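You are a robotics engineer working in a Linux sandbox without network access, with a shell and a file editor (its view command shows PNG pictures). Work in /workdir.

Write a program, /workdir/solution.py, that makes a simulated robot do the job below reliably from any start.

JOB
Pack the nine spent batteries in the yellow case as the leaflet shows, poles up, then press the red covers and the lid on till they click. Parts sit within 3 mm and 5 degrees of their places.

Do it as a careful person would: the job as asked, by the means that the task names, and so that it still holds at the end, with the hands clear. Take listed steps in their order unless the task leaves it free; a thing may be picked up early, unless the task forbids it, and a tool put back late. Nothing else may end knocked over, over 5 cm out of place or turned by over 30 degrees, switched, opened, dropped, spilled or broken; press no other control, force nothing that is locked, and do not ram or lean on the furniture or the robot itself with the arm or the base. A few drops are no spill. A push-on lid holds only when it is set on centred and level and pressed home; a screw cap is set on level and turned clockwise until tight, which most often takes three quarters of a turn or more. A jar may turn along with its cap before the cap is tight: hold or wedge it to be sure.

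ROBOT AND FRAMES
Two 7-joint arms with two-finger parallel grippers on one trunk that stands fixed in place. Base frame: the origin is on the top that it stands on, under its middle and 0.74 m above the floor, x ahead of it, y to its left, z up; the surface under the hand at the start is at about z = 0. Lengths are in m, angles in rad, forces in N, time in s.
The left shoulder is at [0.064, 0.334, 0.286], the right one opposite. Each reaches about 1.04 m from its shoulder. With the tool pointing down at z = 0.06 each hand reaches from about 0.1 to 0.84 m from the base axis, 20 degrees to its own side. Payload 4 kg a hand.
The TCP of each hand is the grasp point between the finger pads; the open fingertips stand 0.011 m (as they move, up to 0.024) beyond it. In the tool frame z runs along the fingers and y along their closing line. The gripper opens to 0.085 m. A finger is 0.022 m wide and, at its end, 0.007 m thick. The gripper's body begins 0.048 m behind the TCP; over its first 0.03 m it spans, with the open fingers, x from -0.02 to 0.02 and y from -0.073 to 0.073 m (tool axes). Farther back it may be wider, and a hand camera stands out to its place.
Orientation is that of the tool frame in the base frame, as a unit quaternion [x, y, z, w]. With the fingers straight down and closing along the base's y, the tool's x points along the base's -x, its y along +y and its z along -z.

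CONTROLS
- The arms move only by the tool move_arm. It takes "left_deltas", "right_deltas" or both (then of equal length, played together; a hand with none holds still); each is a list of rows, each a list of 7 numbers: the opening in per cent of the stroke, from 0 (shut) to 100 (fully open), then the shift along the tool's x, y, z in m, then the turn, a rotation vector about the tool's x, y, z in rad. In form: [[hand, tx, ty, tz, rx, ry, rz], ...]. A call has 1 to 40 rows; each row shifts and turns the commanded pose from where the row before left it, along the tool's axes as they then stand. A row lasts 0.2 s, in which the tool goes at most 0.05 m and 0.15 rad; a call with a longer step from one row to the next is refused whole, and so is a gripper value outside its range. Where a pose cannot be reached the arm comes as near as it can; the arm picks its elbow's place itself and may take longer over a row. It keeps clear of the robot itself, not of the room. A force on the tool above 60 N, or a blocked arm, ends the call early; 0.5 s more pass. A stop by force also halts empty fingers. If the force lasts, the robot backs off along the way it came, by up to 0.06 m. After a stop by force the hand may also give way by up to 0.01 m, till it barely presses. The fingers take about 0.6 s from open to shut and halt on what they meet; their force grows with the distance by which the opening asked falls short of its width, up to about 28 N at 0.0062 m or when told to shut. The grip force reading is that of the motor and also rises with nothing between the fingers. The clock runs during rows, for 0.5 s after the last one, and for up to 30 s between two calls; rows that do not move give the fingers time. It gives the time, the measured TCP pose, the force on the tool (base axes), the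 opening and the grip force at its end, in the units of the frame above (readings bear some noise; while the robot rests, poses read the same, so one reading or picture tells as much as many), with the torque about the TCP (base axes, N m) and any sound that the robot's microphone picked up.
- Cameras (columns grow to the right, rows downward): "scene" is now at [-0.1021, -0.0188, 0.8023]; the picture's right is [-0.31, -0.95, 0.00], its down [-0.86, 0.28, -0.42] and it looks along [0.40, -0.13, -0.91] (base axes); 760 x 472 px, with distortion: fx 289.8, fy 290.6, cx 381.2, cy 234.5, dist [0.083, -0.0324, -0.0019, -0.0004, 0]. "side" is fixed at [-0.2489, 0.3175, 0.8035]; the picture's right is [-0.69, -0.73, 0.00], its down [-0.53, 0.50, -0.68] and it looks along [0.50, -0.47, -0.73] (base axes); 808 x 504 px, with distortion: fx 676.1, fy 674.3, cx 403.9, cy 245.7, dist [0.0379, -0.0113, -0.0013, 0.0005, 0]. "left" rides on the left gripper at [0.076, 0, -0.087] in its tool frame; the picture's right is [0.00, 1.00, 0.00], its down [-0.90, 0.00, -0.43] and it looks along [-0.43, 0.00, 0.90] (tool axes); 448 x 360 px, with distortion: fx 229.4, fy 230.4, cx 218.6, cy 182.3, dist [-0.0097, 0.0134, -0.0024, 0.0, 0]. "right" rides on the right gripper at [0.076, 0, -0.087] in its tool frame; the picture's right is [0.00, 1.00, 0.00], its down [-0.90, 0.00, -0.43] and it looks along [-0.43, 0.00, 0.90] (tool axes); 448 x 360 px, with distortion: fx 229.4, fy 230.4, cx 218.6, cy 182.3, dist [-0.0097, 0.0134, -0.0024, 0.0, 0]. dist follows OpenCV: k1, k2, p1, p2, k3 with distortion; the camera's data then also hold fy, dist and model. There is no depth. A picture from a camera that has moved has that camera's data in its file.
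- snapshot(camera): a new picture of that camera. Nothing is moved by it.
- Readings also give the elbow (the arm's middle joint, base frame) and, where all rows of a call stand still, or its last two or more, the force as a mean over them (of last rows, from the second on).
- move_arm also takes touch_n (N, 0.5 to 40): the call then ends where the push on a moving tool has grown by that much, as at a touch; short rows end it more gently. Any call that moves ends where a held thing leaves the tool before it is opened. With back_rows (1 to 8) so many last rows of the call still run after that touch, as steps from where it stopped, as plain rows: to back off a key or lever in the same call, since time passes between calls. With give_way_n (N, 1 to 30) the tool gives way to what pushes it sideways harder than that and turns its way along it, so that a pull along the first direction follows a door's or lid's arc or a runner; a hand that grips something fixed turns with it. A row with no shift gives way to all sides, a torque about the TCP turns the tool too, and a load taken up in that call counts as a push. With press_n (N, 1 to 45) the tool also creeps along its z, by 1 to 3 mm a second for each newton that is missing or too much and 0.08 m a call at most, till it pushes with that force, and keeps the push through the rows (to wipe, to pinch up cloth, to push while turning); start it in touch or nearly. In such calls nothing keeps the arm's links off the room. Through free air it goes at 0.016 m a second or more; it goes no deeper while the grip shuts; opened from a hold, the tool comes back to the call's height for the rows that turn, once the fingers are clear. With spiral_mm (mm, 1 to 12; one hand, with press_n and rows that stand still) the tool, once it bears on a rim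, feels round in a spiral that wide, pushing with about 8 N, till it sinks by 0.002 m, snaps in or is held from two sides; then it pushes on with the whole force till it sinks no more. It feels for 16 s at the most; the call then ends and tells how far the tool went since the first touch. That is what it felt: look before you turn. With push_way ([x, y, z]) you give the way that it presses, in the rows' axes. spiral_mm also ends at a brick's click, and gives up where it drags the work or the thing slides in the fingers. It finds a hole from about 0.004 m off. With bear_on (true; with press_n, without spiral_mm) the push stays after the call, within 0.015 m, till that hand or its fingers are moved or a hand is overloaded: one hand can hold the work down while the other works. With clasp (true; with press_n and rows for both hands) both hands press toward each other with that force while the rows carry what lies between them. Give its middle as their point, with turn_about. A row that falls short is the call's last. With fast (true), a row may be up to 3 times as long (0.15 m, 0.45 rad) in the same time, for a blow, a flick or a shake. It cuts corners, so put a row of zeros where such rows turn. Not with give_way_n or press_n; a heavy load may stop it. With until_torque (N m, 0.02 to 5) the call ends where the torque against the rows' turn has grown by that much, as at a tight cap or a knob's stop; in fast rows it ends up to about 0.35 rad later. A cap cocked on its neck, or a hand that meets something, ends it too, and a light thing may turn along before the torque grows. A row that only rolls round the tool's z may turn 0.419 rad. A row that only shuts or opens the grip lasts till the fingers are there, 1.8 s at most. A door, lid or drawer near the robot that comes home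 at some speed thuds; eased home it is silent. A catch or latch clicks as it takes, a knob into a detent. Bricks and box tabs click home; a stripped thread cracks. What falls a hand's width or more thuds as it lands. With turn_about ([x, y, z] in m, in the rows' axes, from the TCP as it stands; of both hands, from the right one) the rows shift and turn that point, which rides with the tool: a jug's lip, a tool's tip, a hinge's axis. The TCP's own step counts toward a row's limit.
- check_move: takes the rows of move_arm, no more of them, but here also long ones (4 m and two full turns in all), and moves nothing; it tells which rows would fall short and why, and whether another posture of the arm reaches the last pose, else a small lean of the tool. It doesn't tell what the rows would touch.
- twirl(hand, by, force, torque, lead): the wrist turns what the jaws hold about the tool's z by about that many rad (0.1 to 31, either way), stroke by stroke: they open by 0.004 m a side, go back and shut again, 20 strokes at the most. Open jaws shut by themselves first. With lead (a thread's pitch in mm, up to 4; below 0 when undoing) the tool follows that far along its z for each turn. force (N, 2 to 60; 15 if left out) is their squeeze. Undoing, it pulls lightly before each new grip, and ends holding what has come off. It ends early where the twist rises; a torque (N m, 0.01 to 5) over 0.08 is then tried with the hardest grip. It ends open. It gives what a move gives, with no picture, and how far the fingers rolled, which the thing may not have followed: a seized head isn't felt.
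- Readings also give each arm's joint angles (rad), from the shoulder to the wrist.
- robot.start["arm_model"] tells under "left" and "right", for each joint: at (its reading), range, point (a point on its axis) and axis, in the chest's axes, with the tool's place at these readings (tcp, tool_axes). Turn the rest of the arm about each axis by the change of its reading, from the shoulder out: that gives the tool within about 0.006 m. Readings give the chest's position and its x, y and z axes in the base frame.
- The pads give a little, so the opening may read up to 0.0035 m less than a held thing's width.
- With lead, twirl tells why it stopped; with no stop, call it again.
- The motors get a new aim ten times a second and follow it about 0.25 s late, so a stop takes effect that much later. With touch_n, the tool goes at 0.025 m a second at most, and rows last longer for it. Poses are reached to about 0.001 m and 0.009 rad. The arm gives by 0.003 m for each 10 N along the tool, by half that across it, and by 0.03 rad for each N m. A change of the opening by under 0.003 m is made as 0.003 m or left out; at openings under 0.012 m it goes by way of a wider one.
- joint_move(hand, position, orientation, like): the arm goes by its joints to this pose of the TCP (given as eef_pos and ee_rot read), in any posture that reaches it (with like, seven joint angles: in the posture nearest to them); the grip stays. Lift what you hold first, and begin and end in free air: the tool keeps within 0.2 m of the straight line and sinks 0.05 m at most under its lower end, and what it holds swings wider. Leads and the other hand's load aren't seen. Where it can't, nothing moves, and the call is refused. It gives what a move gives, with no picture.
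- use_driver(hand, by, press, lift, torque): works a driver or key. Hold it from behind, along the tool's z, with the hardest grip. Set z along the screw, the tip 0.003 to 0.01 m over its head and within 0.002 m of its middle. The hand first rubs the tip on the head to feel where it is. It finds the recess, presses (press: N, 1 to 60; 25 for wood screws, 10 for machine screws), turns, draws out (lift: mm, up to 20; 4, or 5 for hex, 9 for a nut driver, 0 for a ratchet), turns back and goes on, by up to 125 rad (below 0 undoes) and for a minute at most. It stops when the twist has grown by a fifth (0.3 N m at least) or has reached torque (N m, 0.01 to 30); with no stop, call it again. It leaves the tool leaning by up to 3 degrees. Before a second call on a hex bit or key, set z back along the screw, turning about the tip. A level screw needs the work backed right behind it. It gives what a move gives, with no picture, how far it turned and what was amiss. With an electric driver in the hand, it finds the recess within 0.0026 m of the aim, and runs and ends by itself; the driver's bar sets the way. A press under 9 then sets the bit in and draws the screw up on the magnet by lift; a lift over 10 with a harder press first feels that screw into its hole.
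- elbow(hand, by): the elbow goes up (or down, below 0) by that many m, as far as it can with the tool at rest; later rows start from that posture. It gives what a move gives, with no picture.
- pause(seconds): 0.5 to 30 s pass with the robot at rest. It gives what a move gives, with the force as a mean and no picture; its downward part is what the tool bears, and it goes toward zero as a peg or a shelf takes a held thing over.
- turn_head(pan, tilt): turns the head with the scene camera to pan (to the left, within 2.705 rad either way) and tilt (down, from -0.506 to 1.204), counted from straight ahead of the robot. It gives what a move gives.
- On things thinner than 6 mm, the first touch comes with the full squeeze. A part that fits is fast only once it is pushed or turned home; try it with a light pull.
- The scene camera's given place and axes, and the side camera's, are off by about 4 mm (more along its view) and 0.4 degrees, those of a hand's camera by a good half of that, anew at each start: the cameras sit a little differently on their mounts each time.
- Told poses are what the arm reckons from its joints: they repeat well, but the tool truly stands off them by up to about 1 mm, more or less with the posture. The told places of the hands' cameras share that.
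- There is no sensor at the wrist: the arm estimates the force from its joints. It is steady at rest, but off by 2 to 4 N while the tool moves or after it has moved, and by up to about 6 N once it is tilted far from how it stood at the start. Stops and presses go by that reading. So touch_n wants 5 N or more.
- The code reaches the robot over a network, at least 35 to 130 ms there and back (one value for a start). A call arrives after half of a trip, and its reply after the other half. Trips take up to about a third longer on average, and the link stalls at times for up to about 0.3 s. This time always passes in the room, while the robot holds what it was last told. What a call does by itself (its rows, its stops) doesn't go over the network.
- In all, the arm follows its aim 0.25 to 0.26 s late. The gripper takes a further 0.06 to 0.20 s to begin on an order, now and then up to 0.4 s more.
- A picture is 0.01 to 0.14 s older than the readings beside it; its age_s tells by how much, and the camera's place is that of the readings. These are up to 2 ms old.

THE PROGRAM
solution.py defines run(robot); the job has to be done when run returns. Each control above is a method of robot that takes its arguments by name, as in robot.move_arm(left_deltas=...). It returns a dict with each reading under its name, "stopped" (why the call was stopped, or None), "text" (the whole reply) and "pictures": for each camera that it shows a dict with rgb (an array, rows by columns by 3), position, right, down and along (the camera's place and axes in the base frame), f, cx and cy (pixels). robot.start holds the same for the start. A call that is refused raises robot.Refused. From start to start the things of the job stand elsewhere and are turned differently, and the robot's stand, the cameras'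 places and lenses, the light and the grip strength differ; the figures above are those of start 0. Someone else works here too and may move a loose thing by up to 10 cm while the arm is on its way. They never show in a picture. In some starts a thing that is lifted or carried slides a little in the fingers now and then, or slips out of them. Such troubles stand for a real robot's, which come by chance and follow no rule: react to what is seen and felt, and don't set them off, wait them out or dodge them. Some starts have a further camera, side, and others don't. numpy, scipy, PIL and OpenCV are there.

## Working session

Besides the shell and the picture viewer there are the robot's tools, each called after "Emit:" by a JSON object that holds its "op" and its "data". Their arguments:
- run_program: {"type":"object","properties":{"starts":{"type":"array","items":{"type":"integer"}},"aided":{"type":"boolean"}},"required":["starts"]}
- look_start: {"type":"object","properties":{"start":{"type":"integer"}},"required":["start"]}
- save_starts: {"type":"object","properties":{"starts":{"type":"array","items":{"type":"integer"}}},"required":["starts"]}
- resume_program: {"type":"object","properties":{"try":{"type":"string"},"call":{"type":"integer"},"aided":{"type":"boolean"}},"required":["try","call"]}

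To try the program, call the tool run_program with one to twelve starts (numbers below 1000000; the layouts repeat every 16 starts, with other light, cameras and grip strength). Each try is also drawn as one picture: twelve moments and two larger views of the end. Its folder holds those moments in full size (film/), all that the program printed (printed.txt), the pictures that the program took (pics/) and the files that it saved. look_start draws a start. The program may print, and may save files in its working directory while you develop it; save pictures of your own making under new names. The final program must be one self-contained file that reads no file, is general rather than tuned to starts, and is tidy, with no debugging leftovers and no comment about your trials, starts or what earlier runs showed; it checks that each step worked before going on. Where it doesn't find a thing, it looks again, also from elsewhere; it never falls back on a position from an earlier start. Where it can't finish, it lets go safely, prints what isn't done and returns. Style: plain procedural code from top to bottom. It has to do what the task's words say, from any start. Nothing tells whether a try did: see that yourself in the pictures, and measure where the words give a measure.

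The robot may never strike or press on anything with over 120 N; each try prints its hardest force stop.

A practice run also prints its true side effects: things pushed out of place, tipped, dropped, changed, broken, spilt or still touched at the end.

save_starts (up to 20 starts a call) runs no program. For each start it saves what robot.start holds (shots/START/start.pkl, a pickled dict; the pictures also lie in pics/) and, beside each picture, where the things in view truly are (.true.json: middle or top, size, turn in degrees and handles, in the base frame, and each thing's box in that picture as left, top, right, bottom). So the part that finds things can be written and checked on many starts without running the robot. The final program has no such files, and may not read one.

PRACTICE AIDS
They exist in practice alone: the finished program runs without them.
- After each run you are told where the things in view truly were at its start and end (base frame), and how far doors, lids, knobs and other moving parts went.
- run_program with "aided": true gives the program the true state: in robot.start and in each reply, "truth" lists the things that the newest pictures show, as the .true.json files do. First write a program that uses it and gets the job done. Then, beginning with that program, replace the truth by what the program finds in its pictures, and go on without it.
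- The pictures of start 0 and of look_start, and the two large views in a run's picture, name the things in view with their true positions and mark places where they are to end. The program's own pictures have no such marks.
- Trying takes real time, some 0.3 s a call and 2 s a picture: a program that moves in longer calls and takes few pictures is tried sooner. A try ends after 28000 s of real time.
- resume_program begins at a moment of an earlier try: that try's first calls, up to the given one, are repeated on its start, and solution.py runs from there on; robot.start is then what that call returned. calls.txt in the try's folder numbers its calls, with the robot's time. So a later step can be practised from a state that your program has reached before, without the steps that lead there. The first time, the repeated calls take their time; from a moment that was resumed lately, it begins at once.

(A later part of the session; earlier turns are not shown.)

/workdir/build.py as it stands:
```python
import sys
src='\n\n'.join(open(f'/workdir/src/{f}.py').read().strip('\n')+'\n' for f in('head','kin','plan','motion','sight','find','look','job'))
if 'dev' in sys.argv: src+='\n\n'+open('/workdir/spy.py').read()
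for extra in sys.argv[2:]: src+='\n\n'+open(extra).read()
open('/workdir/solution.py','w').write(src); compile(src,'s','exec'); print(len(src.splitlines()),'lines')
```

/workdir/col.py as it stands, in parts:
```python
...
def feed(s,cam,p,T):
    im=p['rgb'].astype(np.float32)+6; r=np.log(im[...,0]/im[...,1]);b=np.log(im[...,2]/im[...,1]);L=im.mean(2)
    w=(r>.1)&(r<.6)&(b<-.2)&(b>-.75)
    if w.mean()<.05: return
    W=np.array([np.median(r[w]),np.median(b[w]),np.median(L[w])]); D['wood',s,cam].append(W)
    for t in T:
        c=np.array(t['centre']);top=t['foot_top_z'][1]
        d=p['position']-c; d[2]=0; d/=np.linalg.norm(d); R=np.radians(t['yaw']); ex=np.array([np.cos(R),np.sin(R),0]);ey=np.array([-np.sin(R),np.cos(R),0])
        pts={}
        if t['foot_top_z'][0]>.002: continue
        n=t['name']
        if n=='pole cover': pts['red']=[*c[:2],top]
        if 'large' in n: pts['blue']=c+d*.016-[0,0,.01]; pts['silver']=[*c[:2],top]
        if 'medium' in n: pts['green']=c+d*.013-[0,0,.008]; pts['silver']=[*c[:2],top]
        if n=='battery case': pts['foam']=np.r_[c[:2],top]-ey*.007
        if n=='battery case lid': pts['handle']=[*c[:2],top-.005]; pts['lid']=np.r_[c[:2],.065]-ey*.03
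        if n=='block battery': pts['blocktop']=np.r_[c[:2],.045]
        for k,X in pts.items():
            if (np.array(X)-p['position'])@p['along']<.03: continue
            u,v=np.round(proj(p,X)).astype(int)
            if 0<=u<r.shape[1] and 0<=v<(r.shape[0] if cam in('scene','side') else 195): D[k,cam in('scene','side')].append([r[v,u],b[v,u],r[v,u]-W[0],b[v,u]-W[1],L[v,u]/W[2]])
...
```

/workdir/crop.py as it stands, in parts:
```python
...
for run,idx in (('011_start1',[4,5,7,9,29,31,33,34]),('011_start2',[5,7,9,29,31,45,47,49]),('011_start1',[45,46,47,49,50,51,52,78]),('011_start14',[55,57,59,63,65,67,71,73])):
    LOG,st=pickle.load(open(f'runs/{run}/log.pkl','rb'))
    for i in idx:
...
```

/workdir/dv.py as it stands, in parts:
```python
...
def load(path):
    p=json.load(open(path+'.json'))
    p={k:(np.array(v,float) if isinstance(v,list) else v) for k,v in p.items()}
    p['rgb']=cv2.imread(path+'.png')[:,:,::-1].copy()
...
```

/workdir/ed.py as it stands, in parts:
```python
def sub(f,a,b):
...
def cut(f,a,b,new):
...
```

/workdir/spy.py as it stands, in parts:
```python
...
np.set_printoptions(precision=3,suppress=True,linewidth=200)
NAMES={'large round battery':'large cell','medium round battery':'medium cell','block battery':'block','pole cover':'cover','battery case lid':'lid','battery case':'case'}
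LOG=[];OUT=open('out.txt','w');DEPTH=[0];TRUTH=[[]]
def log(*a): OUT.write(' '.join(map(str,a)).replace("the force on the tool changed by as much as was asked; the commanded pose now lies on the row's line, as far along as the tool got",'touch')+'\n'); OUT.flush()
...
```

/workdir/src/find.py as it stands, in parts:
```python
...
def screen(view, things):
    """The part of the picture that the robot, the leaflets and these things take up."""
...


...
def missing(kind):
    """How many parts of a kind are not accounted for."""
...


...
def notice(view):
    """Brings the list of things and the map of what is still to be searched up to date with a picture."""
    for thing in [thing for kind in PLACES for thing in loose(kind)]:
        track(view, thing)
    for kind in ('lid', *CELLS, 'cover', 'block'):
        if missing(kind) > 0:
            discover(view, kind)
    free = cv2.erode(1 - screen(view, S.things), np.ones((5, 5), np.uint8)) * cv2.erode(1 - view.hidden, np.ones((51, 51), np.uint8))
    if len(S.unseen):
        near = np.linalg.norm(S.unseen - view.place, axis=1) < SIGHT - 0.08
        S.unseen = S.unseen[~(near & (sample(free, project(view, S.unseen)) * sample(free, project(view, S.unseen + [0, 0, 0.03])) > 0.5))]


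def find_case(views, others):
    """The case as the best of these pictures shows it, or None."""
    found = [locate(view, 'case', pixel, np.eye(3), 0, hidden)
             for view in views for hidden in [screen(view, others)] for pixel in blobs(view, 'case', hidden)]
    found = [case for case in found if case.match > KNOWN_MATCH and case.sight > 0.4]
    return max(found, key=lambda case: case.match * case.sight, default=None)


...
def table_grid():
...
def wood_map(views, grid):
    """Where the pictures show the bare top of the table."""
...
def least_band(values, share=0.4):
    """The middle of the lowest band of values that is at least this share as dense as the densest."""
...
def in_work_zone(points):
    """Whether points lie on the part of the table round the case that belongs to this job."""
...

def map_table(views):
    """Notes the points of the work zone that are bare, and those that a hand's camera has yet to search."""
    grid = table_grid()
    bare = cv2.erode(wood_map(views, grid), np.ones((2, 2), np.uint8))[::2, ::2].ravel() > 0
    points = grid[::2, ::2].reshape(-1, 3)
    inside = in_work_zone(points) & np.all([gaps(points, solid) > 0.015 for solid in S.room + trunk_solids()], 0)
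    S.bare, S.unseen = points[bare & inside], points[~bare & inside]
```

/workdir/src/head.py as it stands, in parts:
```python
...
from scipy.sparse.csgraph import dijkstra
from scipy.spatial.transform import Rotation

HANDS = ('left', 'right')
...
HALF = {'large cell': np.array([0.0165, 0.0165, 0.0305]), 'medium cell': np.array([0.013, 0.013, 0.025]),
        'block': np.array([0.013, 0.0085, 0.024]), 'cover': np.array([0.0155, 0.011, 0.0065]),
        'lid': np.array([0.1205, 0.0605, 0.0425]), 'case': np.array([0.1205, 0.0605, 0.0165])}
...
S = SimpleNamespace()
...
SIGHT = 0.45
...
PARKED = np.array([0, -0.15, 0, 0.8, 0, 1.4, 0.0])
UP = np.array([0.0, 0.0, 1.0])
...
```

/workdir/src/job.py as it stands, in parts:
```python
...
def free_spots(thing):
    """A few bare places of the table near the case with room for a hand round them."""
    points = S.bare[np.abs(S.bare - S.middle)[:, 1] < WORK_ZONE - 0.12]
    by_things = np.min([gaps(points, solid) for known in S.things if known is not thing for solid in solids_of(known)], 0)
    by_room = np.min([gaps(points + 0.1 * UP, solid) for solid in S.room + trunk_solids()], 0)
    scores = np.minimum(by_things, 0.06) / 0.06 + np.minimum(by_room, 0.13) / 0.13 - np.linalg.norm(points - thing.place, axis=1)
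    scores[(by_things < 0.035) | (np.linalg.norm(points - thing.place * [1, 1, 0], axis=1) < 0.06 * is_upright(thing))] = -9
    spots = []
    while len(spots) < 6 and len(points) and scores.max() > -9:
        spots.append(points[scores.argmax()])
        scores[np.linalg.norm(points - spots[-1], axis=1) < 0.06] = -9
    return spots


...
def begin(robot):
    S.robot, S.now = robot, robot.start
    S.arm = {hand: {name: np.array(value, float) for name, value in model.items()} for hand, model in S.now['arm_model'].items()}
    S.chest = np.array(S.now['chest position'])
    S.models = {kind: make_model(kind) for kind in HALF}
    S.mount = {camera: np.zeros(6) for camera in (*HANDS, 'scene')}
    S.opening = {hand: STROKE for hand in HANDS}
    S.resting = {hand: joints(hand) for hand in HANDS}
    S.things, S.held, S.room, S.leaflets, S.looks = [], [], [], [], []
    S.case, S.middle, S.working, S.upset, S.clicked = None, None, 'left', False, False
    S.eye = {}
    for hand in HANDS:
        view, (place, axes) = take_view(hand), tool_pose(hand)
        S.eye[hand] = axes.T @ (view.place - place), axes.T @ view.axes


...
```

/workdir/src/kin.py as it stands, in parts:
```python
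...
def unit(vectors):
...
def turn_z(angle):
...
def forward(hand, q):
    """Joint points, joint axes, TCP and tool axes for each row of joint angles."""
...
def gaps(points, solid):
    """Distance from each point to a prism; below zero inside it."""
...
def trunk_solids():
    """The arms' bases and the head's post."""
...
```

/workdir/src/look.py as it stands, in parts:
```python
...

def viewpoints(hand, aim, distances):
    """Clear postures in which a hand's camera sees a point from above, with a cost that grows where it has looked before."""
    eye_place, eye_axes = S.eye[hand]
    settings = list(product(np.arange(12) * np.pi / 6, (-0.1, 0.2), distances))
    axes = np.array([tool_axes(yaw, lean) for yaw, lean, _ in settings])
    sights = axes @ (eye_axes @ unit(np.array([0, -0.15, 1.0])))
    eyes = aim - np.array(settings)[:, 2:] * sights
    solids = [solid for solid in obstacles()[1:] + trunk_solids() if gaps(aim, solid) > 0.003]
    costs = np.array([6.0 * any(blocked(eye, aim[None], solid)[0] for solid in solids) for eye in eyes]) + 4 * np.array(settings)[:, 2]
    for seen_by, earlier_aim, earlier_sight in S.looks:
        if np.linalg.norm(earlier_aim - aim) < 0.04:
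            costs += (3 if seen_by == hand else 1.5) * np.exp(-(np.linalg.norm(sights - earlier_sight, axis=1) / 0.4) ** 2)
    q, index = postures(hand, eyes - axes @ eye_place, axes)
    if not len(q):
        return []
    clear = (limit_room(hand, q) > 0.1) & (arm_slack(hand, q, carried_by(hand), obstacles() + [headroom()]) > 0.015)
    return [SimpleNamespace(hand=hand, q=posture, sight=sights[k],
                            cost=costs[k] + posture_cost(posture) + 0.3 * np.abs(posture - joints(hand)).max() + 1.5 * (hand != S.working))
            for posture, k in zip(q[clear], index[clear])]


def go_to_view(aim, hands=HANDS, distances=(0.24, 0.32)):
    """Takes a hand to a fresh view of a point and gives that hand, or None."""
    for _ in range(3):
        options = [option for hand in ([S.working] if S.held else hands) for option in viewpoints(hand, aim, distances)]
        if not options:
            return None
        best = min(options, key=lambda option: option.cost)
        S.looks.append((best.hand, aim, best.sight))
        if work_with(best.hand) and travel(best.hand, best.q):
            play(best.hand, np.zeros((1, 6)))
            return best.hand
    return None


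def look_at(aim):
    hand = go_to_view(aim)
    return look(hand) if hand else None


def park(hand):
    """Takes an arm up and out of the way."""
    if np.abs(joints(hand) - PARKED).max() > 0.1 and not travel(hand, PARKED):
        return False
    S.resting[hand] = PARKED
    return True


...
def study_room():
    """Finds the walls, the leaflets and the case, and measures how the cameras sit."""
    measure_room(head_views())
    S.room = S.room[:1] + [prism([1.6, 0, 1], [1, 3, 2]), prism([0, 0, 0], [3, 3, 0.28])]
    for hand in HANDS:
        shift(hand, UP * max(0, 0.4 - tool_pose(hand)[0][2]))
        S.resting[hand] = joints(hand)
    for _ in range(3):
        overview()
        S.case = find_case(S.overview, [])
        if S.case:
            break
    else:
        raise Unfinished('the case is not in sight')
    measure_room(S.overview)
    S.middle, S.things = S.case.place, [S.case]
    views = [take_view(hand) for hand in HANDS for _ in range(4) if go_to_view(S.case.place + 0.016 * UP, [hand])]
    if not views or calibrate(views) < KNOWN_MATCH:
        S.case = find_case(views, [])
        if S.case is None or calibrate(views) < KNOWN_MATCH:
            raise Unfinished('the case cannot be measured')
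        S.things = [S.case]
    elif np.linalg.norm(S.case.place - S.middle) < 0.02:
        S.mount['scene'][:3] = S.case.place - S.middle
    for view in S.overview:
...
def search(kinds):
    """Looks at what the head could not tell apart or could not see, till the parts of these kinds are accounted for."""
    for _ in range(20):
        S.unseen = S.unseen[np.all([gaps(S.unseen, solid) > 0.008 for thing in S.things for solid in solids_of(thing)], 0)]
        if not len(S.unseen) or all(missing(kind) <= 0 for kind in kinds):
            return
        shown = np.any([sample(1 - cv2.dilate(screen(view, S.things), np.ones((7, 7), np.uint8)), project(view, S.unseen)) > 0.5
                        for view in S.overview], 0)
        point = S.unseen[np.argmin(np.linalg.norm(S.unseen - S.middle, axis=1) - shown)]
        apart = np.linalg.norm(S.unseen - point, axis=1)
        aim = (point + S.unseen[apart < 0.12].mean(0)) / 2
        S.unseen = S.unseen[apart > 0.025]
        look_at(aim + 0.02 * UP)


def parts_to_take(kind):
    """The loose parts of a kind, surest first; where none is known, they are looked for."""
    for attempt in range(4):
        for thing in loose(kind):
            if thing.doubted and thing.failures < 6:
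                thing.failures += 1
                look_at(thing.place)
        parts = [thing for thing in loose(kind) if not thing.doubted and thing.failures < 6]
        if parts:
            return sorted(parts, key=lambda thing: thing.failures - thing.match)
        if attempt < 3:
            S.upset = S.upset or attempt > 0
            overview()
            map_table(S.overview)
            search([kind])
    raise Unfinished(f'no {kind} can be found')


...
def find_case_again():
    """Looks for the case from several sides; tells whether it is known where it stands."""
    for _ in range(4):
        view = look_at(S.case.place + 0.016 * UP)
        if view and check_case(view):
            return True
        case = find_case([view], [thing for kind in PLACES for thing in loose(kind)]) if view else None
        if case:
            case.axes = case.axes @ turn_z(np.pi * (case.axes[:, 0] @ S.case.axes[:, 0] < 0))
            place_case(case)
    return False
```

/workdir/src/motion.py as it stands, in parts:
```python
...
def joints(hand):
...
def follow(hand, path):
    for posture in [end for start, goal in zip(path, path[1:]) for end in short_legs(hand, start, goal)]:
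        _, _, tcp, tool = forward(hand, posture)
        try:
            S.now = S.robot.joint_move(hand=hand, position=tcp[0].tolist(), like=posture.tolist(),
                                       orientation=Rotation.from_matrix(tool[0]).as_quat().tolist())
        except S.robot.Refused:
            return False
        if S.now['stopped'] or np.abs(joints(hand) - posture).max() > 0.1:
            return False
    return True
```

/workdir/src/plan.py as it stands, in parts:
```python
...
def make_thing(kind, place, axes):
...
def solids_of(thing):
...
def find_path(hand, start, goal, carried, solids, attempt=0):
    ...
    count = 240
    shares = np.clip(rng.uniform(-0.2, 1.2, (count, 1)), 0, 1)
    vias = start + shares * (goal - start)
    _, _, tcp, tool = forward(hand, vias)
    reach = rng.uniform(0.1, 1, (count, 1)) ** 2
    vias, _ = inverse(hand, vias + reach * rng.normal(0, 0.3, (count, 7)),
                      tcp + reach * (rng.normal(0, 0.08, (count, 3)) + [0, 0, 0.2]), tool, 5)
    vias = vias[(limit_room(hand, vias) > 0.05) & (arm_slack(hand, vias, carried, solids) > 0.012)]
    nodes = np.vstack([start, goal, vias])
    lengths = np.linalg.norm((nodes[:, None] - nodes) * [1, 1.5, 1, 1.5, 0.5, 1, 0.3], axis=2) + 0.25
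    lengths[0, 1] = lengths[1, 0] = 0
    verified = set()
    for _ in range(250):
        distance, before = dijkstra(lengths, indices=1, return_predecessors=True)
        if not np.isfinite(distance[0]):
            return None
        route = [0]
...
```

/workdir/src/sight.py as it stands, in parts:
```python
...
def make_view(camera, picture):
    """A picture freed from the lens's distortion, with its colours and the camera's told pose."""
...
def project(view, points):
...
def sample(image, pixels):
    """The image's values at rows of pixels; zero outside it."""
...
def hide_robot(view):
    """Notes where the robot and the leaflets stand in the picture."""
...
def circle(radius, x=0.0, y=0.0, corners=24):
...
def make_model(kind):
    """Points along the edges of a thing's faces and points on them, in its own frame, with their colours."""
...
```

```bash
cd /workdir; cut -c1-220 runs/012_start2/out.txt | head -70; tail -3 runs/012_start2/out.txt; wc -l src/*
```

```text
study_room # 2 cpu 0
 overview # 10 cpu 1
  NO TRAVEL right [ 0.744  0.061 -0.11   2.323  0.26   0.641  2.091] [0.854 0.059 0.002 2.327 0.254 0.638 2.094]
 calibrate [8] # 56 cpu 2
 calibrate -> 0.743879687670892
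   pic15 NEW large cell[213.  45.  30.]up1 m0.51 d0.35 err[-0.3 -0.1  0.5] tilt0
   pic15 NEW cover[ 188. -208.    6.]up1 m0.50 d0.34 err[-0.   0.5  0.5] tilt0 yaw3
   pic15 NEW block[ 253. -383.   24.]up1 m0.49 d0.36 err[-1.3  1.3  0. ] tilt0 yaw-2
   pic15 NEW block[  97. -207.   24.]up1 m0.57 d0.39 err[0.4 0.4 0. ] tilt0 yaw1
   pic15 NEW large cell[367.  71.  30.]up1 m0.49 d0.40 err[-0.3  0.9  0.5] tilt0
   pic15 NEW cover[ 335. -423.    6.]up1 m0.65 d0.43 err[-1.3  1.4  0.5] tilt0 yaw-2
   pic15 NEW lid[ 450. -163.   42.]up1 m0.70 d0.23 err[1.  3.2 0.5] tilt0 yaw-0
   pic15 NEW medium cell[455. 126.  25.]up1 m0.55 d0.44 err[ 0.4 -1.   0. ] tilt0
   pic15 NEW medium cell[298. 132.  25.]up1 m0.58 d0.44 err[-1.1 -1.3  0. ] tilt0
search  # 56 cpu 4
 look_at [ 0.433 -0.334  0.02 ] # 56 cpu 4
    pic16 NEW cover[ 436. -330.    6.]up1 m0.68 d0.25 err[-0.5  0.2  0.5] tilt0 yaw-1
    pic16 NEW block[ 519. -482.   24.]up1 m0.39 d0.32 err[0.3 0.4 0. ] tilt0 yaw2
    pic16 NEW block[ 463. -404.   24.]up1 m0.54 d0.26 err[-0.7  0.3  0. ] tilt0 yaw-1
 look_at [0.246 0.15  0.02 ] # 59 cpu 4
 look_at [0.424 0.158 0.02 ] # 62 cpu 4
 look_at [ 0.272 -0.487  0.02 ] # 65 cpu 4
    pic19 NEW cover[ 144. -435.    6.]up1 m0.67 d0.36 err[ 1.1 -0.1  0.5] tilt0 yaw2
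 look_at [-0.092 -0.149  0.02 ] # 69 cpu 5
 look_at [-0.085 -0.04   0.02 ] # 74 cpu 6
 look_at [-0.086 -0.013  0.02 ] # 77 cpu 6
 look_at [-0.092 -0.293  0.02 ] # 81 cpu 7
   NO TRAVEL right [ 2.63   0.084 -0.178  2.351 -0.031  0.902 -0.168] [ 2.802  0.087  0.002  2.356 -0.046  0.896 -0.149]
 look_at [-0.066  0.047  0.02 ] # 91 cpu 7
   NO TRAVEL right [ 2.173 -0.248  0.03   2.349 -0.188  1.136 -1.007] [ 1.703  0.489  0.     1.482 -0.125  1.331 -0.615]
REFUSED joint_move it found no way there; nothing moved
REFUSED joint_move it found no way there; nothing moved
REFUSED joint_move it found no way there; nothing moved
REFUSED joint_move it found no way there; nothing moved
   NO TRAVEL right [ 2.311  0.279  0.089  1.77  -0.169  1.213 -0.037] [ 2.708  0.498  0.843  1.63  -0.187  1.24   1.293]
   NO TRAVEL right [ 2.311  0.279  0.089  1.77  -0.169  1.213 -0.037] [ 1.375  0.854 -1.198  1.338  0.702  1.636 -0.427]
 look_at -> None
 look_at [0.27  0.285 0.02 ] # 98 cpu 15
   NO TRAVEL right [ 2.311  0.279  0.089  1.77  -0.169  1.213 -0.037] [ 1.192  0.745 -0.     1.255 -0.09   0.957 -2.718]
   NO TRAVEL right [ 2.311  0.279  0.089  1.77  -0.169  1.213 -0.037] [ 1.293  0.884 -0.     0.703  0.096  1.528 -1.296]
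   NO TRAVEL right [ 2.311  0.279  0.089  1.77  -0.169  1.213 -0.037] [ 1.19   0.978 -0.     0.507 -0.094  1.693  1.942]
 look_at -> None
 look_at [-0.085  0.049  0.02 ] # 98 cpu 32
   NO TRAVEL right [ 2.824  0.368  0.805  1.782 -0.073  1.091  1.644] [ 2.937  0.422  0.985  1.785 -0.168  1.099  1.742]
   NO TRAVEL right [ 2.824  0.368  0.805  1.782 -0.073  1.091  1.644] [ 0.   -0.15  0.    0.8   0.    1.4   0.  ]
   NO TRAVEL right [ 2.824  0.368  0.805  1.782 -0.073  1.091  1.644] [ 0.   -0.15  0.    0.8   0.    1.4   0.  ]
 look_at -> None
 look_at [ 0.068 -0.478  0.02 ] # 105 cpu 42
 look_at -> None
 look_at [0.249 0.293 0.02 ] # 105 cpu 42
   NO TRAVEL right [ 2.824  0.368  0.805  1.782 -0.073  1.091  1.644] [ 0.   -0.15  0.    0.8   0.    1.4   0.  ]
   NO TRAVEL right [ 2.824  0.368  0.805  1.782 -0.073  1.091  1.644] [ 0.   -0.15  0.    0.8   0.    1.4   0.  ]
   NO TRAVEL right [ 2.824  0.368  0.805  1.782 -0.073  1.091  1.644] [ 0.   -0.15  0.    0.8   0.    1.4   0.  ]
 look_at -> None
 look_at [-0.091 -0.395  0.02 ] # 105 cpu 56
 look_at [-0.087  0.084  0.02 ] # 108 cpu 56
   NO TRAVEL right [ 2.686 -0.456 -0.445  2.365 -0.274  1.121  0.681] [ 1.654  0.466  0.     1.521 -0.191  1.247 -1.06 ]
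   NO TRAVEL right [ 2.686 -0.456 -0.445  2.365 -0.274  1.121  0.681] [ 1.25   0.897 -1.196  1.563  0.773  1.341  2.161]
   NO TRAVEL right [ 2.686 -0.456 -0.445  2.365 -0.274  1.121  0.681] [ 1.381  0.938 -1.142  1.438  0.767  1.492 -0.471]
 look_at -> None
 look_at [ 0.052 -0.475  0.02 ] # 108 cpu 67
 look_at -> None
 look_at [ 0.599 -0.485  0.02 ] # 108 cpu 67
   NO TRAVEL right [ 2.686 -0.456 -0.445  2.365 -0.274  1.121  0.681] [-0.064  0.609  0.     1.273  0.21   1.253  1.569]
   NO TRAVEL right [ 2.686 -0.456 -0.445  2.365 -0.274  1.121  0.681] [-0.106  0.474  0.     1.507  0.186  1.049  2.116]
   NO TRAVEL right [ 2.686 -0.456 -0.445  2.365 -0.274  1.121  0.681] [-0.064  0.609  0.     1.273  0.21   1.253  1.569]
 look_at -> None
 look_at [-0.1    0.047  0.02 ] # 108 cpu 83
   NO TRAVEL right [ 2.164  0.197 -0.106  1.923  0.257  0.965  1.782] [2.253 0.195 0.001 1.924 0.228 0.962 1.812]
   NO TRAVEL right [ 2.164  0.197 -0.106  1.923  0.257  0.965  1.782] [ 0.   -0.15  0.    0.8   0.    1.4   0.  ]
finish # 118 cpu 389
  NO TRAVEL right [ 2.164  0.197 -0.106  1.923  0.257  0.965  1.782] [ 0.   -0.15  0.    0.8   0.    1.4   0.  ]
END calls 118 time 301.5 cpu 394
  200 src/find.py
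   52 src/head.py
  314 src/job.py
  187 src/kin.py
  188 src/look.py
   65 src/motion.py
  237 src/plan.py
  271 src/sight.py
 1514 total
```

```bash
cd /workdir; cat > dev.py <<'E'
import pickle,json,glob,sys,time
for f in ('head','kin','plan','motion','sight','find','look','job'): exec(compile(open(f'/workdir/src/{f}.py').read(),f,'exec'))
np.set_printoptions(precision=3,suppress=True,linewidth=200)
NAMES={'large round battery':'large cell','medium round battery':'medium cell','block battery':'block','pole cover':'cover','battery case lid':'lid','battery case':'case'}
S.mount={c:np.zeros(6) for c in('left','right','scene')}
def openlog(run):
    run=sorted(glob.glob(f'/workdir/runs/*{run}'))[-1]
    LOG,st=pickle.load(open(f'{run}/log.pkl','rb'))
    S.arm={h:{k:np.array(v,float) for k,v in m.items()} for h,m in st['arm_model'].items()};S.chest=np.array(st['chest position'])
    return LOG,st
def tile(ims,cols,out='v/a.png'):
    ims=list(ims)
    while len(ims)%cols: ims.append(ims[0]*0)
    cv2.imwrite(out,np.vstack([np.hstack(ims[i:i+cols]) for i in range(0,len(ims),cols)]).clip(0,255).astype(np.uint8)[:,:,::-1])
PAL={'wood':(120,80,30),'red':(255,0,0),'yellow':(255,255,0),'blue':(0,0,255),'green':(0,255,0),'silver':(120,120,120),'white':(135,135,135),'slate':(0,60,90),'spot':(255,0,255)}
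def classes(v): return sum(v.colour[k][...,None]*np.array(c) for k,c in PAL.items())
S.models={k:make_model(k) for k in HALF}; S.leaflets=[]
def tthing(t): 
    th=make_thing(NAMES[t['name']],t['centre'],turn_z(np.radians(t['yaw'])))
    if t['foot_top_z'][0]<.002 and t['tilt']<5: th.place[2]=HALF[th.kind][2]
    th.tilt=t['tilt']
    return th
def getview(e):
    import copy
    S.now=e[3]
    if len(e)>5:
        S.__dict__.update(copy.deepcopy(e[5])); S.case=([t for t in S.things if t.kind=='case']+[None])[0]; S.unseen=np.zeros((0,3)); S.resting={h:PARKED for h in HANDS}; S.opening={h:S.now[h+'_width'] for h in HANDS}; S.working=e[0]; S.looks=[]
    v=make_view(e[0],e[2]); hide_robot(v); v.truth=[tthing(t) for t in e[4] if t['name'] in NAMES]; v.tag=e[1]; return v
def draw(v,things,sc=2,crop=None,mask=True,tag=None):
    im=cv2.resize((255*(v.rgb.clip(0,255)/255)**.8*(1-.3*v.hidden[...,None]*mask)).astype(np.uint8),None,fx=sc,fy=sc,interpolation=cv2.INTER_CUBIC)
    for th in things:
        points, tangents, normals, beyond, colours = S.models[th.kind].edges
        eyes = unit((v.place - th.place) @ th.axes - points); u=((eyes * normals).sum(1) > 0) & ((eyes * beyond).sum(1) <= 0)
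        for p in project(v,points[u]@th.axes.T+th.place): 
            if abs(p).max()<2000: cv2.circle(im,tuple(np.round(((p+.5)*sc-.5)*8).astype(int).tolist()),4,(0,255,255),-1,cv2.LINE_AA,3)
    if crop: im=im[int(crop[1]*sc):int(crop[3]*sc),int(crop[0]*sc):int(crop[2]*sc)].copy()
    cv2.putText(im,v.tag if tag is None else tag,(3,14),0,.5,(255,255,0),1)
    return im
def closeup(v,th,size=230,tag='',outline=True):
    c=project(v,th.place+[0,0,.03*(th.kind=='lid')]); w=v.lens[0,0]*(.06 if th.kind=='lid' else .04)/np.linalg.norm(th.place-v.place)*1.15
    im=draw(v,[th]*outline,3,tag=''); im=cv2.resize(cv2.getRectSubPix(im,(int(6*w),int(6*w)),tuple((c*3+1).clip(0,[1340,1078]).tolist())),(size,size))
    cv2.putText(im,tag,(3,14),0,.45,(255,255,0),1); return im
E
cat > show.py <<'E'
# show.py run cols scale pic pic ... (suffix c = classes)
exec(open('dev.py').read())
LOG,st=openlog(sys.argv[1]); sc=float(sys.argv[3]); ims=[]
for a in sys.argv[4:]:
    v=getview(LOG[int(a.rstrip('cr'))]); im=draw(v,[] if a.endswith('r') else S.things,sc,tag=a+' '+v.tag)
    if a.endswith('c'): im=classes(v).clip(0,255)
    ims.append(cv2.resize(im.astype(np.uint8),(int(448*sc),int(360*sc))))
tile(ims,int(sys.argv[2]))
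E
python3 show.py 012_start2 4 1 17 17c 18 18c 8 8c 12 12c
```

```text
(no output)
```

View /workdir/v/a.png

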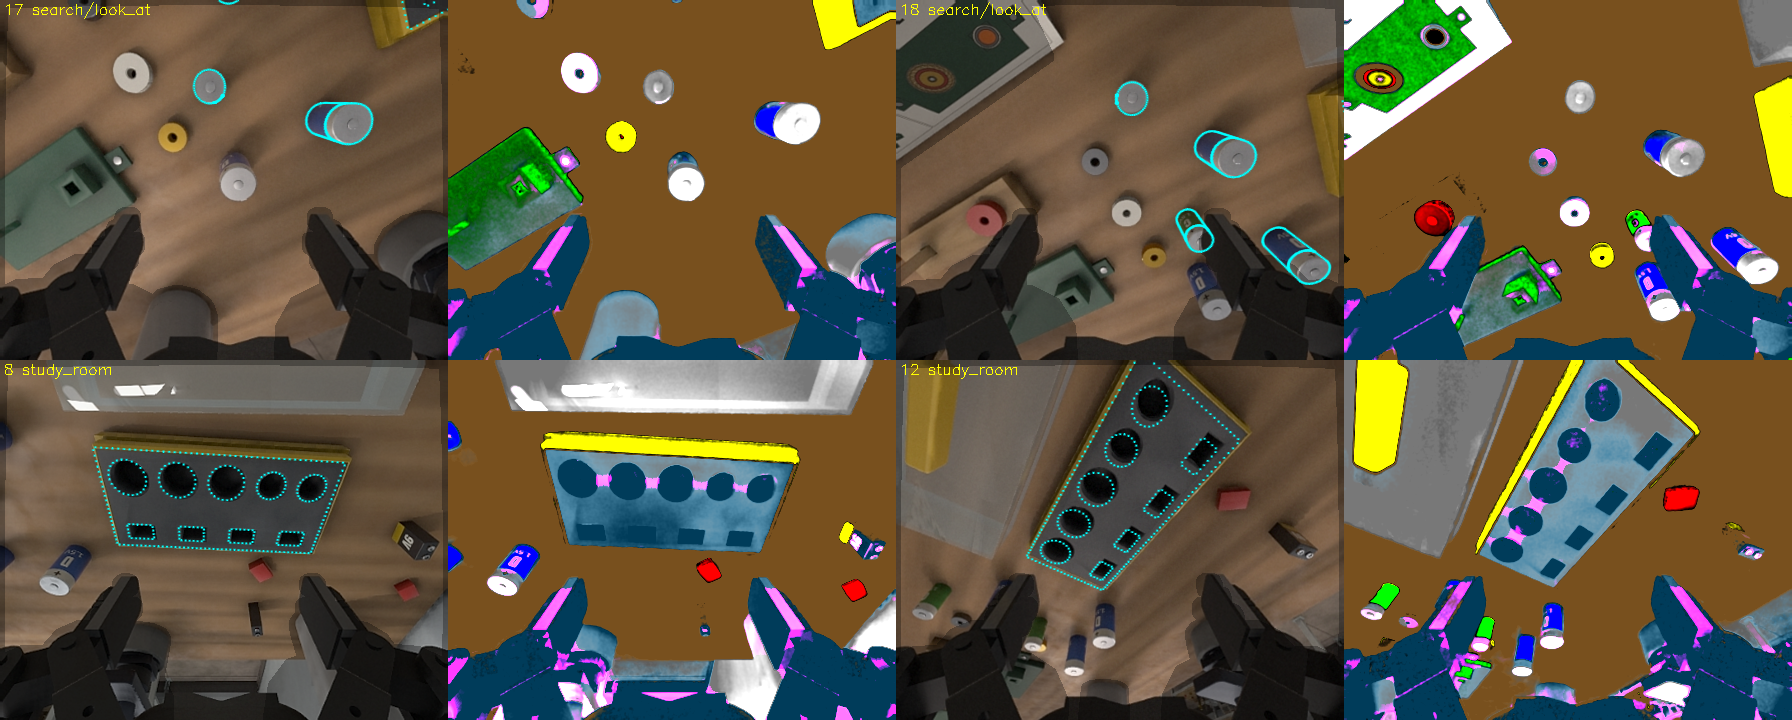

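```bash
cd /workdir; python3 - <<'E'
from ed import *
sub('head.py',"from scipy.spatial.transform","from scipy.spatial import cKDTree\nfrom scipy.spatial.transform")
cut('find.py',"    free = cv2.erode(1 - screen(view, S.things)","def find_case(","""    explained = screen(view, S.things)
    low, high = project(view, S.points + 0.005 * UP), project(view, S.points + 0.045 * UP)
    seen = (sample(cv2.erode(1 - explained, np.ones((7, 7), np.uint8)), low) > 0.9) & (np.linalg.norm(S.points - view.place, axis=1) < SIGHT - 0.05)
    S.bare[seen] = ((sample(view.colour['wood'], low) > 0.5) & (sample(view.colour['wood'] + explained, high) > 0.5))[seen]
    S.times_seen += seen & (sample(cv2.erode(1 - view.hidden, np.ones((51, 51), np.uint8)), low) > 0.9)
    for thing in S.things:
        S.bare |= gaps(S.points, solids_of(thing)[0]) < 0.012


""")
cut('find.py',"def map_table(",None,'''def map_table(views):
    """Lays a grid of points over the work zone and notes which of them the head sees bare."""
    grid = table_grid()
    wood = wood_map(views, grid)
    front = least_band(grid[:, 0, 0][wood.argmax(0)][wood.any(0)])
    points = grid[::2, ::2].reshape(-1, 3)
    inside = in_work_zone(points) & (points[:, 0] > front + 0.025) & (points[:, 1] > S.side_wall + 0.012)
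    inside &= np.all([gaps(points, solid) > 0.015 for solid in S.room + trunk_solids()], 0)
    S.points, S.times_seen = points[inside], np.zeros(inside.sum(), int)
    S.bare = cv2.erode(wood, np.ones((2, 2), np.uint8))[::2, ::2].ravel()[inside] > 0
''')
cut('look.py',"    for _ in range(20):\n        S.unseen","def parts_to_take",'''    for _ in range(16):
        left = np.flatnonzero(~S.bare & (S.times_seen < 3))
        if not len(left) or all(missing(kind) <= 0 for kind in kinds):
            return
        points = S.points[left]
        shown = np.any([sample(1 - cv2.dilate(screen(view, S.things), np.ones((7, 7), np.uint8)), project(view, points)) > 0.5
                        for view in S.overview], 0)
        point = points[np.argmin(np.linalg.norm(points - S.middle, axis=1) - 0.3 * shown + 0.15 * S.times_seen[left])]
        apart = np.linalg.norm(points - point, axis=1)
        S.times_seen[left[apart < 0.04]] += 1
        look_at((point + points[apart < 0.1].mean(0)) / 2 + 0.02 * UP)


''')
sub('look.py',"def viewpoints(hand, aim, distances):","def viewpoints(hand, aim, leans):")
sub('look.py',"(-0.1, 0.2), distances))","leans, (0.24, 0.32)))")
sub('look.py',"def go_to_view(aim, hands=HANDS, distances=(0.24, 0.32)):","def go_to_view(aim, hands=HANDS, leans=(0.3, 0.5)):")
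sub('look.py',"viewpoints(hand, aim, distances)]","viewpoints(hand, aim, leans)]")
sub('look.py',"S.case.place + 0.016 * UP, [hand])]","S.case.place + 0.016 * UP, [hand], (-0.1, 0.2))]")
sub('look.py',"""def look_at(aim):
    hand = go_to_view(aim)""","""def look_at(aim, leans=(0.3, 0.5)):
    hand = go_to_view(aim, HANDS, leans)""")
sub('look.py',"look_at(S.case.place + 0.016 * UP)","look_at(S.case.place + 0.016 * UP, (-0.1, 0.2))")
sub('look.py',"leans=(0.3, 0.5)):\n    \"\"\"Takes a hand to","leans=(-0.1, 0.2)):\n    \"\"\"Takes a hand to")
sub('look.py',", [hand], (-0.1, 0.2))]",", [hand])]")
sub('look.py',"    return [SimpleNamespace(hand=hand, q=posture, sight","    clear &= forward(hand, q)[0][:, 5:, 0].min(1) > 0.08\n    return [SimpleNamespace(hand=hand, q=posture, sight")
cut('job.py',"    points = S.bare[np.abs","    by_things","""    points = S.points[S.bare & (cKDTree(np.vstack([S.points[~S.bare], UP])).query(S.points)[0] > 0.04)]
""")
sub('job.py',"- np.linalg.norm(points - thing.place, axis=1)\n","- np.linalg.norm(points - (thing.place + S.middle) / 2, axis=1)\n")
sub('plan.py',"nodes = np.vstack([start, goal, vias])","nodes = np.vstack([start, goal, PARKED, *S.visited[hand][-12:], vias])")
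sub('motion.py',"""    for posture in [end for""","""    S.visited[hand] += path[:-1]
    for posture in [end for""")
sub('motion.py',"np.abs(joints(hand) - posture).max() > 0.1:","np.abs(forward(hand, joints(hand))[0] - points).max() > 0.02 or np.abs(joints(hand) - posture).max() > 0.5:")
sub('motion.py',"_, _, tcp, tool = forward(hand, posture)","points, _, tcp, tool = forward(hand, posture)")
sub('job.py',"    S.things, S.held,","    S.visited = {hand: [] for hand in HANDS}\n    S.things, S.held,")
sub('look.py',"np.abs(joints(hand) - PARKED).max() > 0.1 and","np.abs(joints(hand) - PARKED).max() > 0.3 and")
sub('look.py',"S.resting[hand] = PARKED","S.resting[hand] = joints(hand)")
E
sed -i 's/S.unseen=np.zeros((0,3));/S.points=np.zeros((2,3)); S.bare=np.zeros(2,bool); S.times_seen=np.zeros(2,int); S.visited={h:[] for h in HANDS};/' dev.py; grep -n "resting" src/*.py
```

```text
src/find.py:27:    """Fits a resting thing to the picture and notes how well its edges and its colours agree with it."""
src/find.py:45:    """The thing that best explains a patch, resting in the given way."""
src/job.py:281:    S.resting = {hand: joints(hand) for hand in HANDS}
src/kin.py:183:    own = [widened(solid, 0.008) for solid in trunk_solids()] + [widened(solid, 0.02) for solid in arm_solids(other(hand), S.resting[other(hand)])]
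src/look.py:74:    S.resting[hand] = joints(hand)
src/look.py:98:        S.resting[hand] = joints(hand)
```

```bash
cd /workdir; python3 build.py dev; cat > rep.sh <<'E'
#!/bin/bash
# short report of the newest batch (or given prefix)
n=${1:-$(ls runs | tail -1 | cut -c1-3)}
for d in runs/${n}_*; do echo "== $d $(tail -1 $d/out.txt) spirals $(grep -c SPIRAL $d/out.txt) looks $(grep -c ' look_at \[' $d/out.txt) $(cat $d/printed.txt | head -3 | cut -c1-200)"
grep -E "GONE|DOUBT|NO TRAVEL|CASE|False|None|relay|put_back|press_home|left the tool|Error|above|blocked|REFUSED" $d/out.txt | cut -c1-170 | sed 's/^ *//' | head -${2:-12}; done
E
chmod +x rep.sh
```

```text
1611 lines
```

Emit:
{"op": "run_program", "data": {"starts": [2,1], "aided": true}}

```text
start 2: the program ran to its end; ended at 628 s after 368 calls; force stops 0; side effects: none; picture: runs/013_start2/film.png
truly, at the start (base frame, m): battery case middle [0.3, -0.15, 0.017], turned -93.0 degrees; large round battery middle [0.213, 0.045, 0.031], turned -23.0 degrees; large round battery middle [0.367, 0.072, 0.031], turned 115.0 degrees; large round battery middle [0.215, 0.152, 0.031], turned -166.0 degrees; medium round battery middle [0.456, 0.126, 0.025], turned -40.0 degrees; medium round battery middle [0.297, 0.131, 0.025], turned 14.0 degrees; block battery middle [0.463, -0.403, 0.024], turned -82.0 degrees; block battery middle [0.098, -0.206, 0.024], turned -170.0 degrees; block battery middle [0.52, -0.481, 0.024], turned 147.0 degrees; block battery middle [0.252, -0.381, 0.024], turned -174.0 degrees; pole cover middle [0.334, -0.421, 0.007], turned -75.0 degrees; pole cover middle [0.188, -0.207, 0.007], turned -145.0 degrees; pole cover middle [0.436, -0.329, 0.007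], turned 122.0 degrees; pole cover middle [0.146, -0.435, 0.007], turned 42.0 degrees; battery case lid middle [0.451, -0.159, 0.043], turned -91.0 degrees; battery leaflet middle [0.627, -0.155, 0.133], turned -90.0 degrees
truly, at the end (base frame, m): battery case middle [0.3, -0.149, 0.017], turned -93.0 degrees; large round battery middle [0.332, -0.063, 0.039], turned -56.0 degrees; large round battery middle [0.329, -0.11, 0.039], turned 82.0 degrees; large round battery middle [0.326, -0.157, 0.039], turned 131.0 degrees; medium round battery middle [0.324, -0.201, 0.033], turned -118.0 degrees; medium round battery middle [0.321, -0.241, 0.033], turned -64.0 degrees; block battery middle [0.271, -0.064, 0.032], turned -93.0 degrees; block battery middle [0.264, -0.175, 0.032], turned -93.0 degrees; block battery middle [0.262, -0.232, 0.032], turned 87.0 degrees; block battery middle [0.267, -0.12, 0.032], turned -93.0 degrees; pole cover middle [0.267, -0.12, 0.053], turned -93.0 degrees; pole cover middle [0.271, -0.064, 0.053], turned -93.0 degrees; pole cover middle [0.264, -0.175, 0.053], turned 87.0 degrees; pole cover middle [0.262, -0.232, 0.053], turned 87.0 degrees; battery case lid middle [0.3, -0.149, 0.059], turned -93.0 degrees

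start 1: the program ran to its end; ended at 609 s after 378 calls; force stops 0; side effects: none; picture: runs/013_start1/film.png
truly, at the start (base frame, m): battery case middle [0.302, -0.479, 0.017], turned -89.0 degrees; large round battery middle [0.311, -0.312, 0.031], turned -25.0 degrees; large round battery middle [0.338, -0.223, 0.031], turned 87.0 degrees; large round battery middle [0.23, -0.284, 0.031], turned -169.0 degrees; medium round battery middle [0.466, -0.288, 0.025], turned 166.0 degrees; medium round battery middle [0.114, -0.409, 0.025], turned -115.0 degrees; block battery middle [0.398, -0.728, 0.024], turned -118.0 degrees; block battery middle [0.101, -0.562, 0.024], turned -6.0 degrees; block battery middle [0.331, -0.695, 0.024], turned -3.0 degrees; block battery middle [0.449, -0.676, 0.024], turned -100.0 degrees; pole cover middle [0.431, -0.624, 0.007], turned 128.0 degrees; pole cover middle [0.148, -0.659, 0.007], turned 35.0 degrees; pole cover middle [0.513, -0.755, 0.007], turned 166.0 degrees; pole cover middle [0.252, -0.669, 0.007], turned -64.0 degrees; battery case lid middle [0.443, -0.455, 0.043], turned -90.0 degrees; centring cone middle [0.428, 0.02, 0.027], turned -90.0 degrees
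truly, at the end (base frame, m): battery case middle [0.302, -0.479, 0.017], turned -89.0 degrees; large round battery middle [0.328, -0.391, 0.039], turned -40.0 degrees; large round battery middle [0.329, -0.438, 0.039], turned 27.0 degrees; large round battery middle [0.329, -0.485, 0.039], turned 86.0 degrees; medium round battery middle [0.33, -0.529, 0.033], turned 106.0 degrees; medium round battery middle [0.33, -0.569, 0.033], turned 141.0 degrees; block battery middle [0.268, -0.451, 0.032], turned -89.0 degrees; block battery middle [0.269, -0.564, 0.032], turned 91.0 degrees; block battery middle [0.269, -0.508, 0.032], turned 91.0 degrees; block battery middle [0.267, -0.396, 0.032], turned 90.0 degrees; pole cover middle [0.269, -0.508, 0.053], turned 91.0 degrees; pole cover middle [0.268, -0.451, 0.053], turned 90.0 degrees; pole cover middle [0.269, -0.564, 0.053], turned 91.0 degrees; pole cover middle [0.267, -0.396, 0.053], turned 90.0 degrees; battery case lid middle [0.302, -0.479, 0.059], turned -89.0 degrees
```

```bash
cd /workdir; ./rep.sh
```

```text
== runs/013_start1 END calls 378 time 608.6 cpu 18 spirals 1 looks 15 
look_at -> None
relay medium cell[ 113. -409.   25.]up1 # 150 cpu 9
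close_in -> False
take -> None
relay medium cell[ 113. -409.   25.]up1 # 157 cpu 10
press_home cover[ 268. -508.   53.]up1 # 331 cpu 18
CASE False [0. 0. 0.]
CASE False [0. 0. 0.]
== runs/013_start2 END calls 368 time 627.6 cpu 14 spirals 2 looks 4 
relay block[ 519. -482.   24.]up1 # 215 cpu 10
pic81 DOUBT cover[ 435. -329.    6.]up1 err[ 0.4 -0.3  0.5] tilt0 yaw-0
CASE False [0. 0. 0.]
CASE False [0. 0. 0.]
```

```bash
cd /workdir; grep -E "held|#.*move_arm|press_home|relay|close_in ->" runs/013_start1/out.txt | sed 's/^ *//' | cut -c1-150 | sed -n '1,8p;28,70p'
```

```text
pic29 held err[-0.  -0.3  0.1] tilt0 case err[0.  0.  0.5] tilt0 yaw1
# 88 move_arm  r [ 328.8 -390.9   62.7] F [-1.1, 0.0, 0.0] w 0.0328 stopped in row 8 (right hand): touch 
pic34 held err[ 0.2 -0.4  0.4] tilt1 case err[-0.2  0.3  0.5] tilt0 yaw1
# 107 move_arm  r [ 328.9 -437.3   62.1] F [0.4, -0.7, -0.3] w 0.0331 stopped in row 8 (right hand): touch 
pic39 held err[-0.3  0.5 -0.2] tilt0 case err[-0.3  0.1  0.5] tilt0 yaw0
# 126 move_arm  r [ 329.2 -486.5   64.3] F [-0.1, -0.8, 0.3] w 0.0331 stopped in row 8 (right hand): touch 
pic44 held err[-0.3 -0.2 -0.2] tilt0 case err[-0.3 -0.   0.5] tilt0 yaw0
# 146 move_arm  r [ 330.  -528.6   61.5] F [0.5, -1.0, 2.0] w 0.0255 stopped in row 8 (right hand): touch 
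pic85 held err[-0.5  0.6  0.8] tilt0 yaw1 case err[-0.8  0.1  0.5] tilt0 yaw1
# 306 move_arm  r [ 268.3 -451.9   74.2] F [0.4, -0.6, 1.0] w 0.022 stopped in row 5 (right hand): touch 
# 307 move_arm  r [ 268.6 -451.9   73. ] F [0.4, -1.4, 0.6] w 0.022 stopped in row 5 (right hand): touch snap
pic90 held err[-0.1  0.9  0.5] tilt1 yaw0 case err[-0.8  0.1  0.5] tilt0 yaw0
# 326 move_arm  r [ 269.1 -510.6   79.4] F [0.0, -0.9, -1.5] w 0.022 stopped in row 4 (right hand): touch 
# 327 move_arm  r [ 269.2 -510.7   79.3] F [-1.4, -0.7, -0.2] w 0.022 stopped in row 5 (right hand): touch 
press_home cover[ 268. -508.   53.]up1 # 331 cpu 18
# 335 move_arm  r [ 269.9 -507.4   83.4] F [-1.1, 0.6, 4.7] w 0.0 stopped in row 10 (right hand): touch snap
pic95 held err[-0.9  0.4  0.6] tilt0 yaw0 case err[-0.7  0.1  0.5] tilt0 yaw1
# 351 move_arm  r [ 272.2 -563.4   75.2] F [0.8, 0.6, 0.4] w 0.0307 stopped in row 5 (right hand): touch 
# 352 move_arm  r [ 272.5 -563.8   74.1] F [0.0, 0.0, 0.5] w 0.0307 stopped in row 5 (right hand): touch snap
pic100 held err[-0.8 -0.3 -0.2] tilt1 yaw0 case err[ 0.7 -0.3  0.5] tilt0 yaw1
# 371 move_arm  r [ 301.8 -479.1  110.4] F [-0.6, -0.1, -1.7] w 0.0159 stopped in row 7 (right hand): touch 
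# 372 move_arm  r [ 302.5 -478.8  109. ] F [-1.1, 0.6, -3.1] w 0.0159 stopped in row 6 (right hand): touch snap
```

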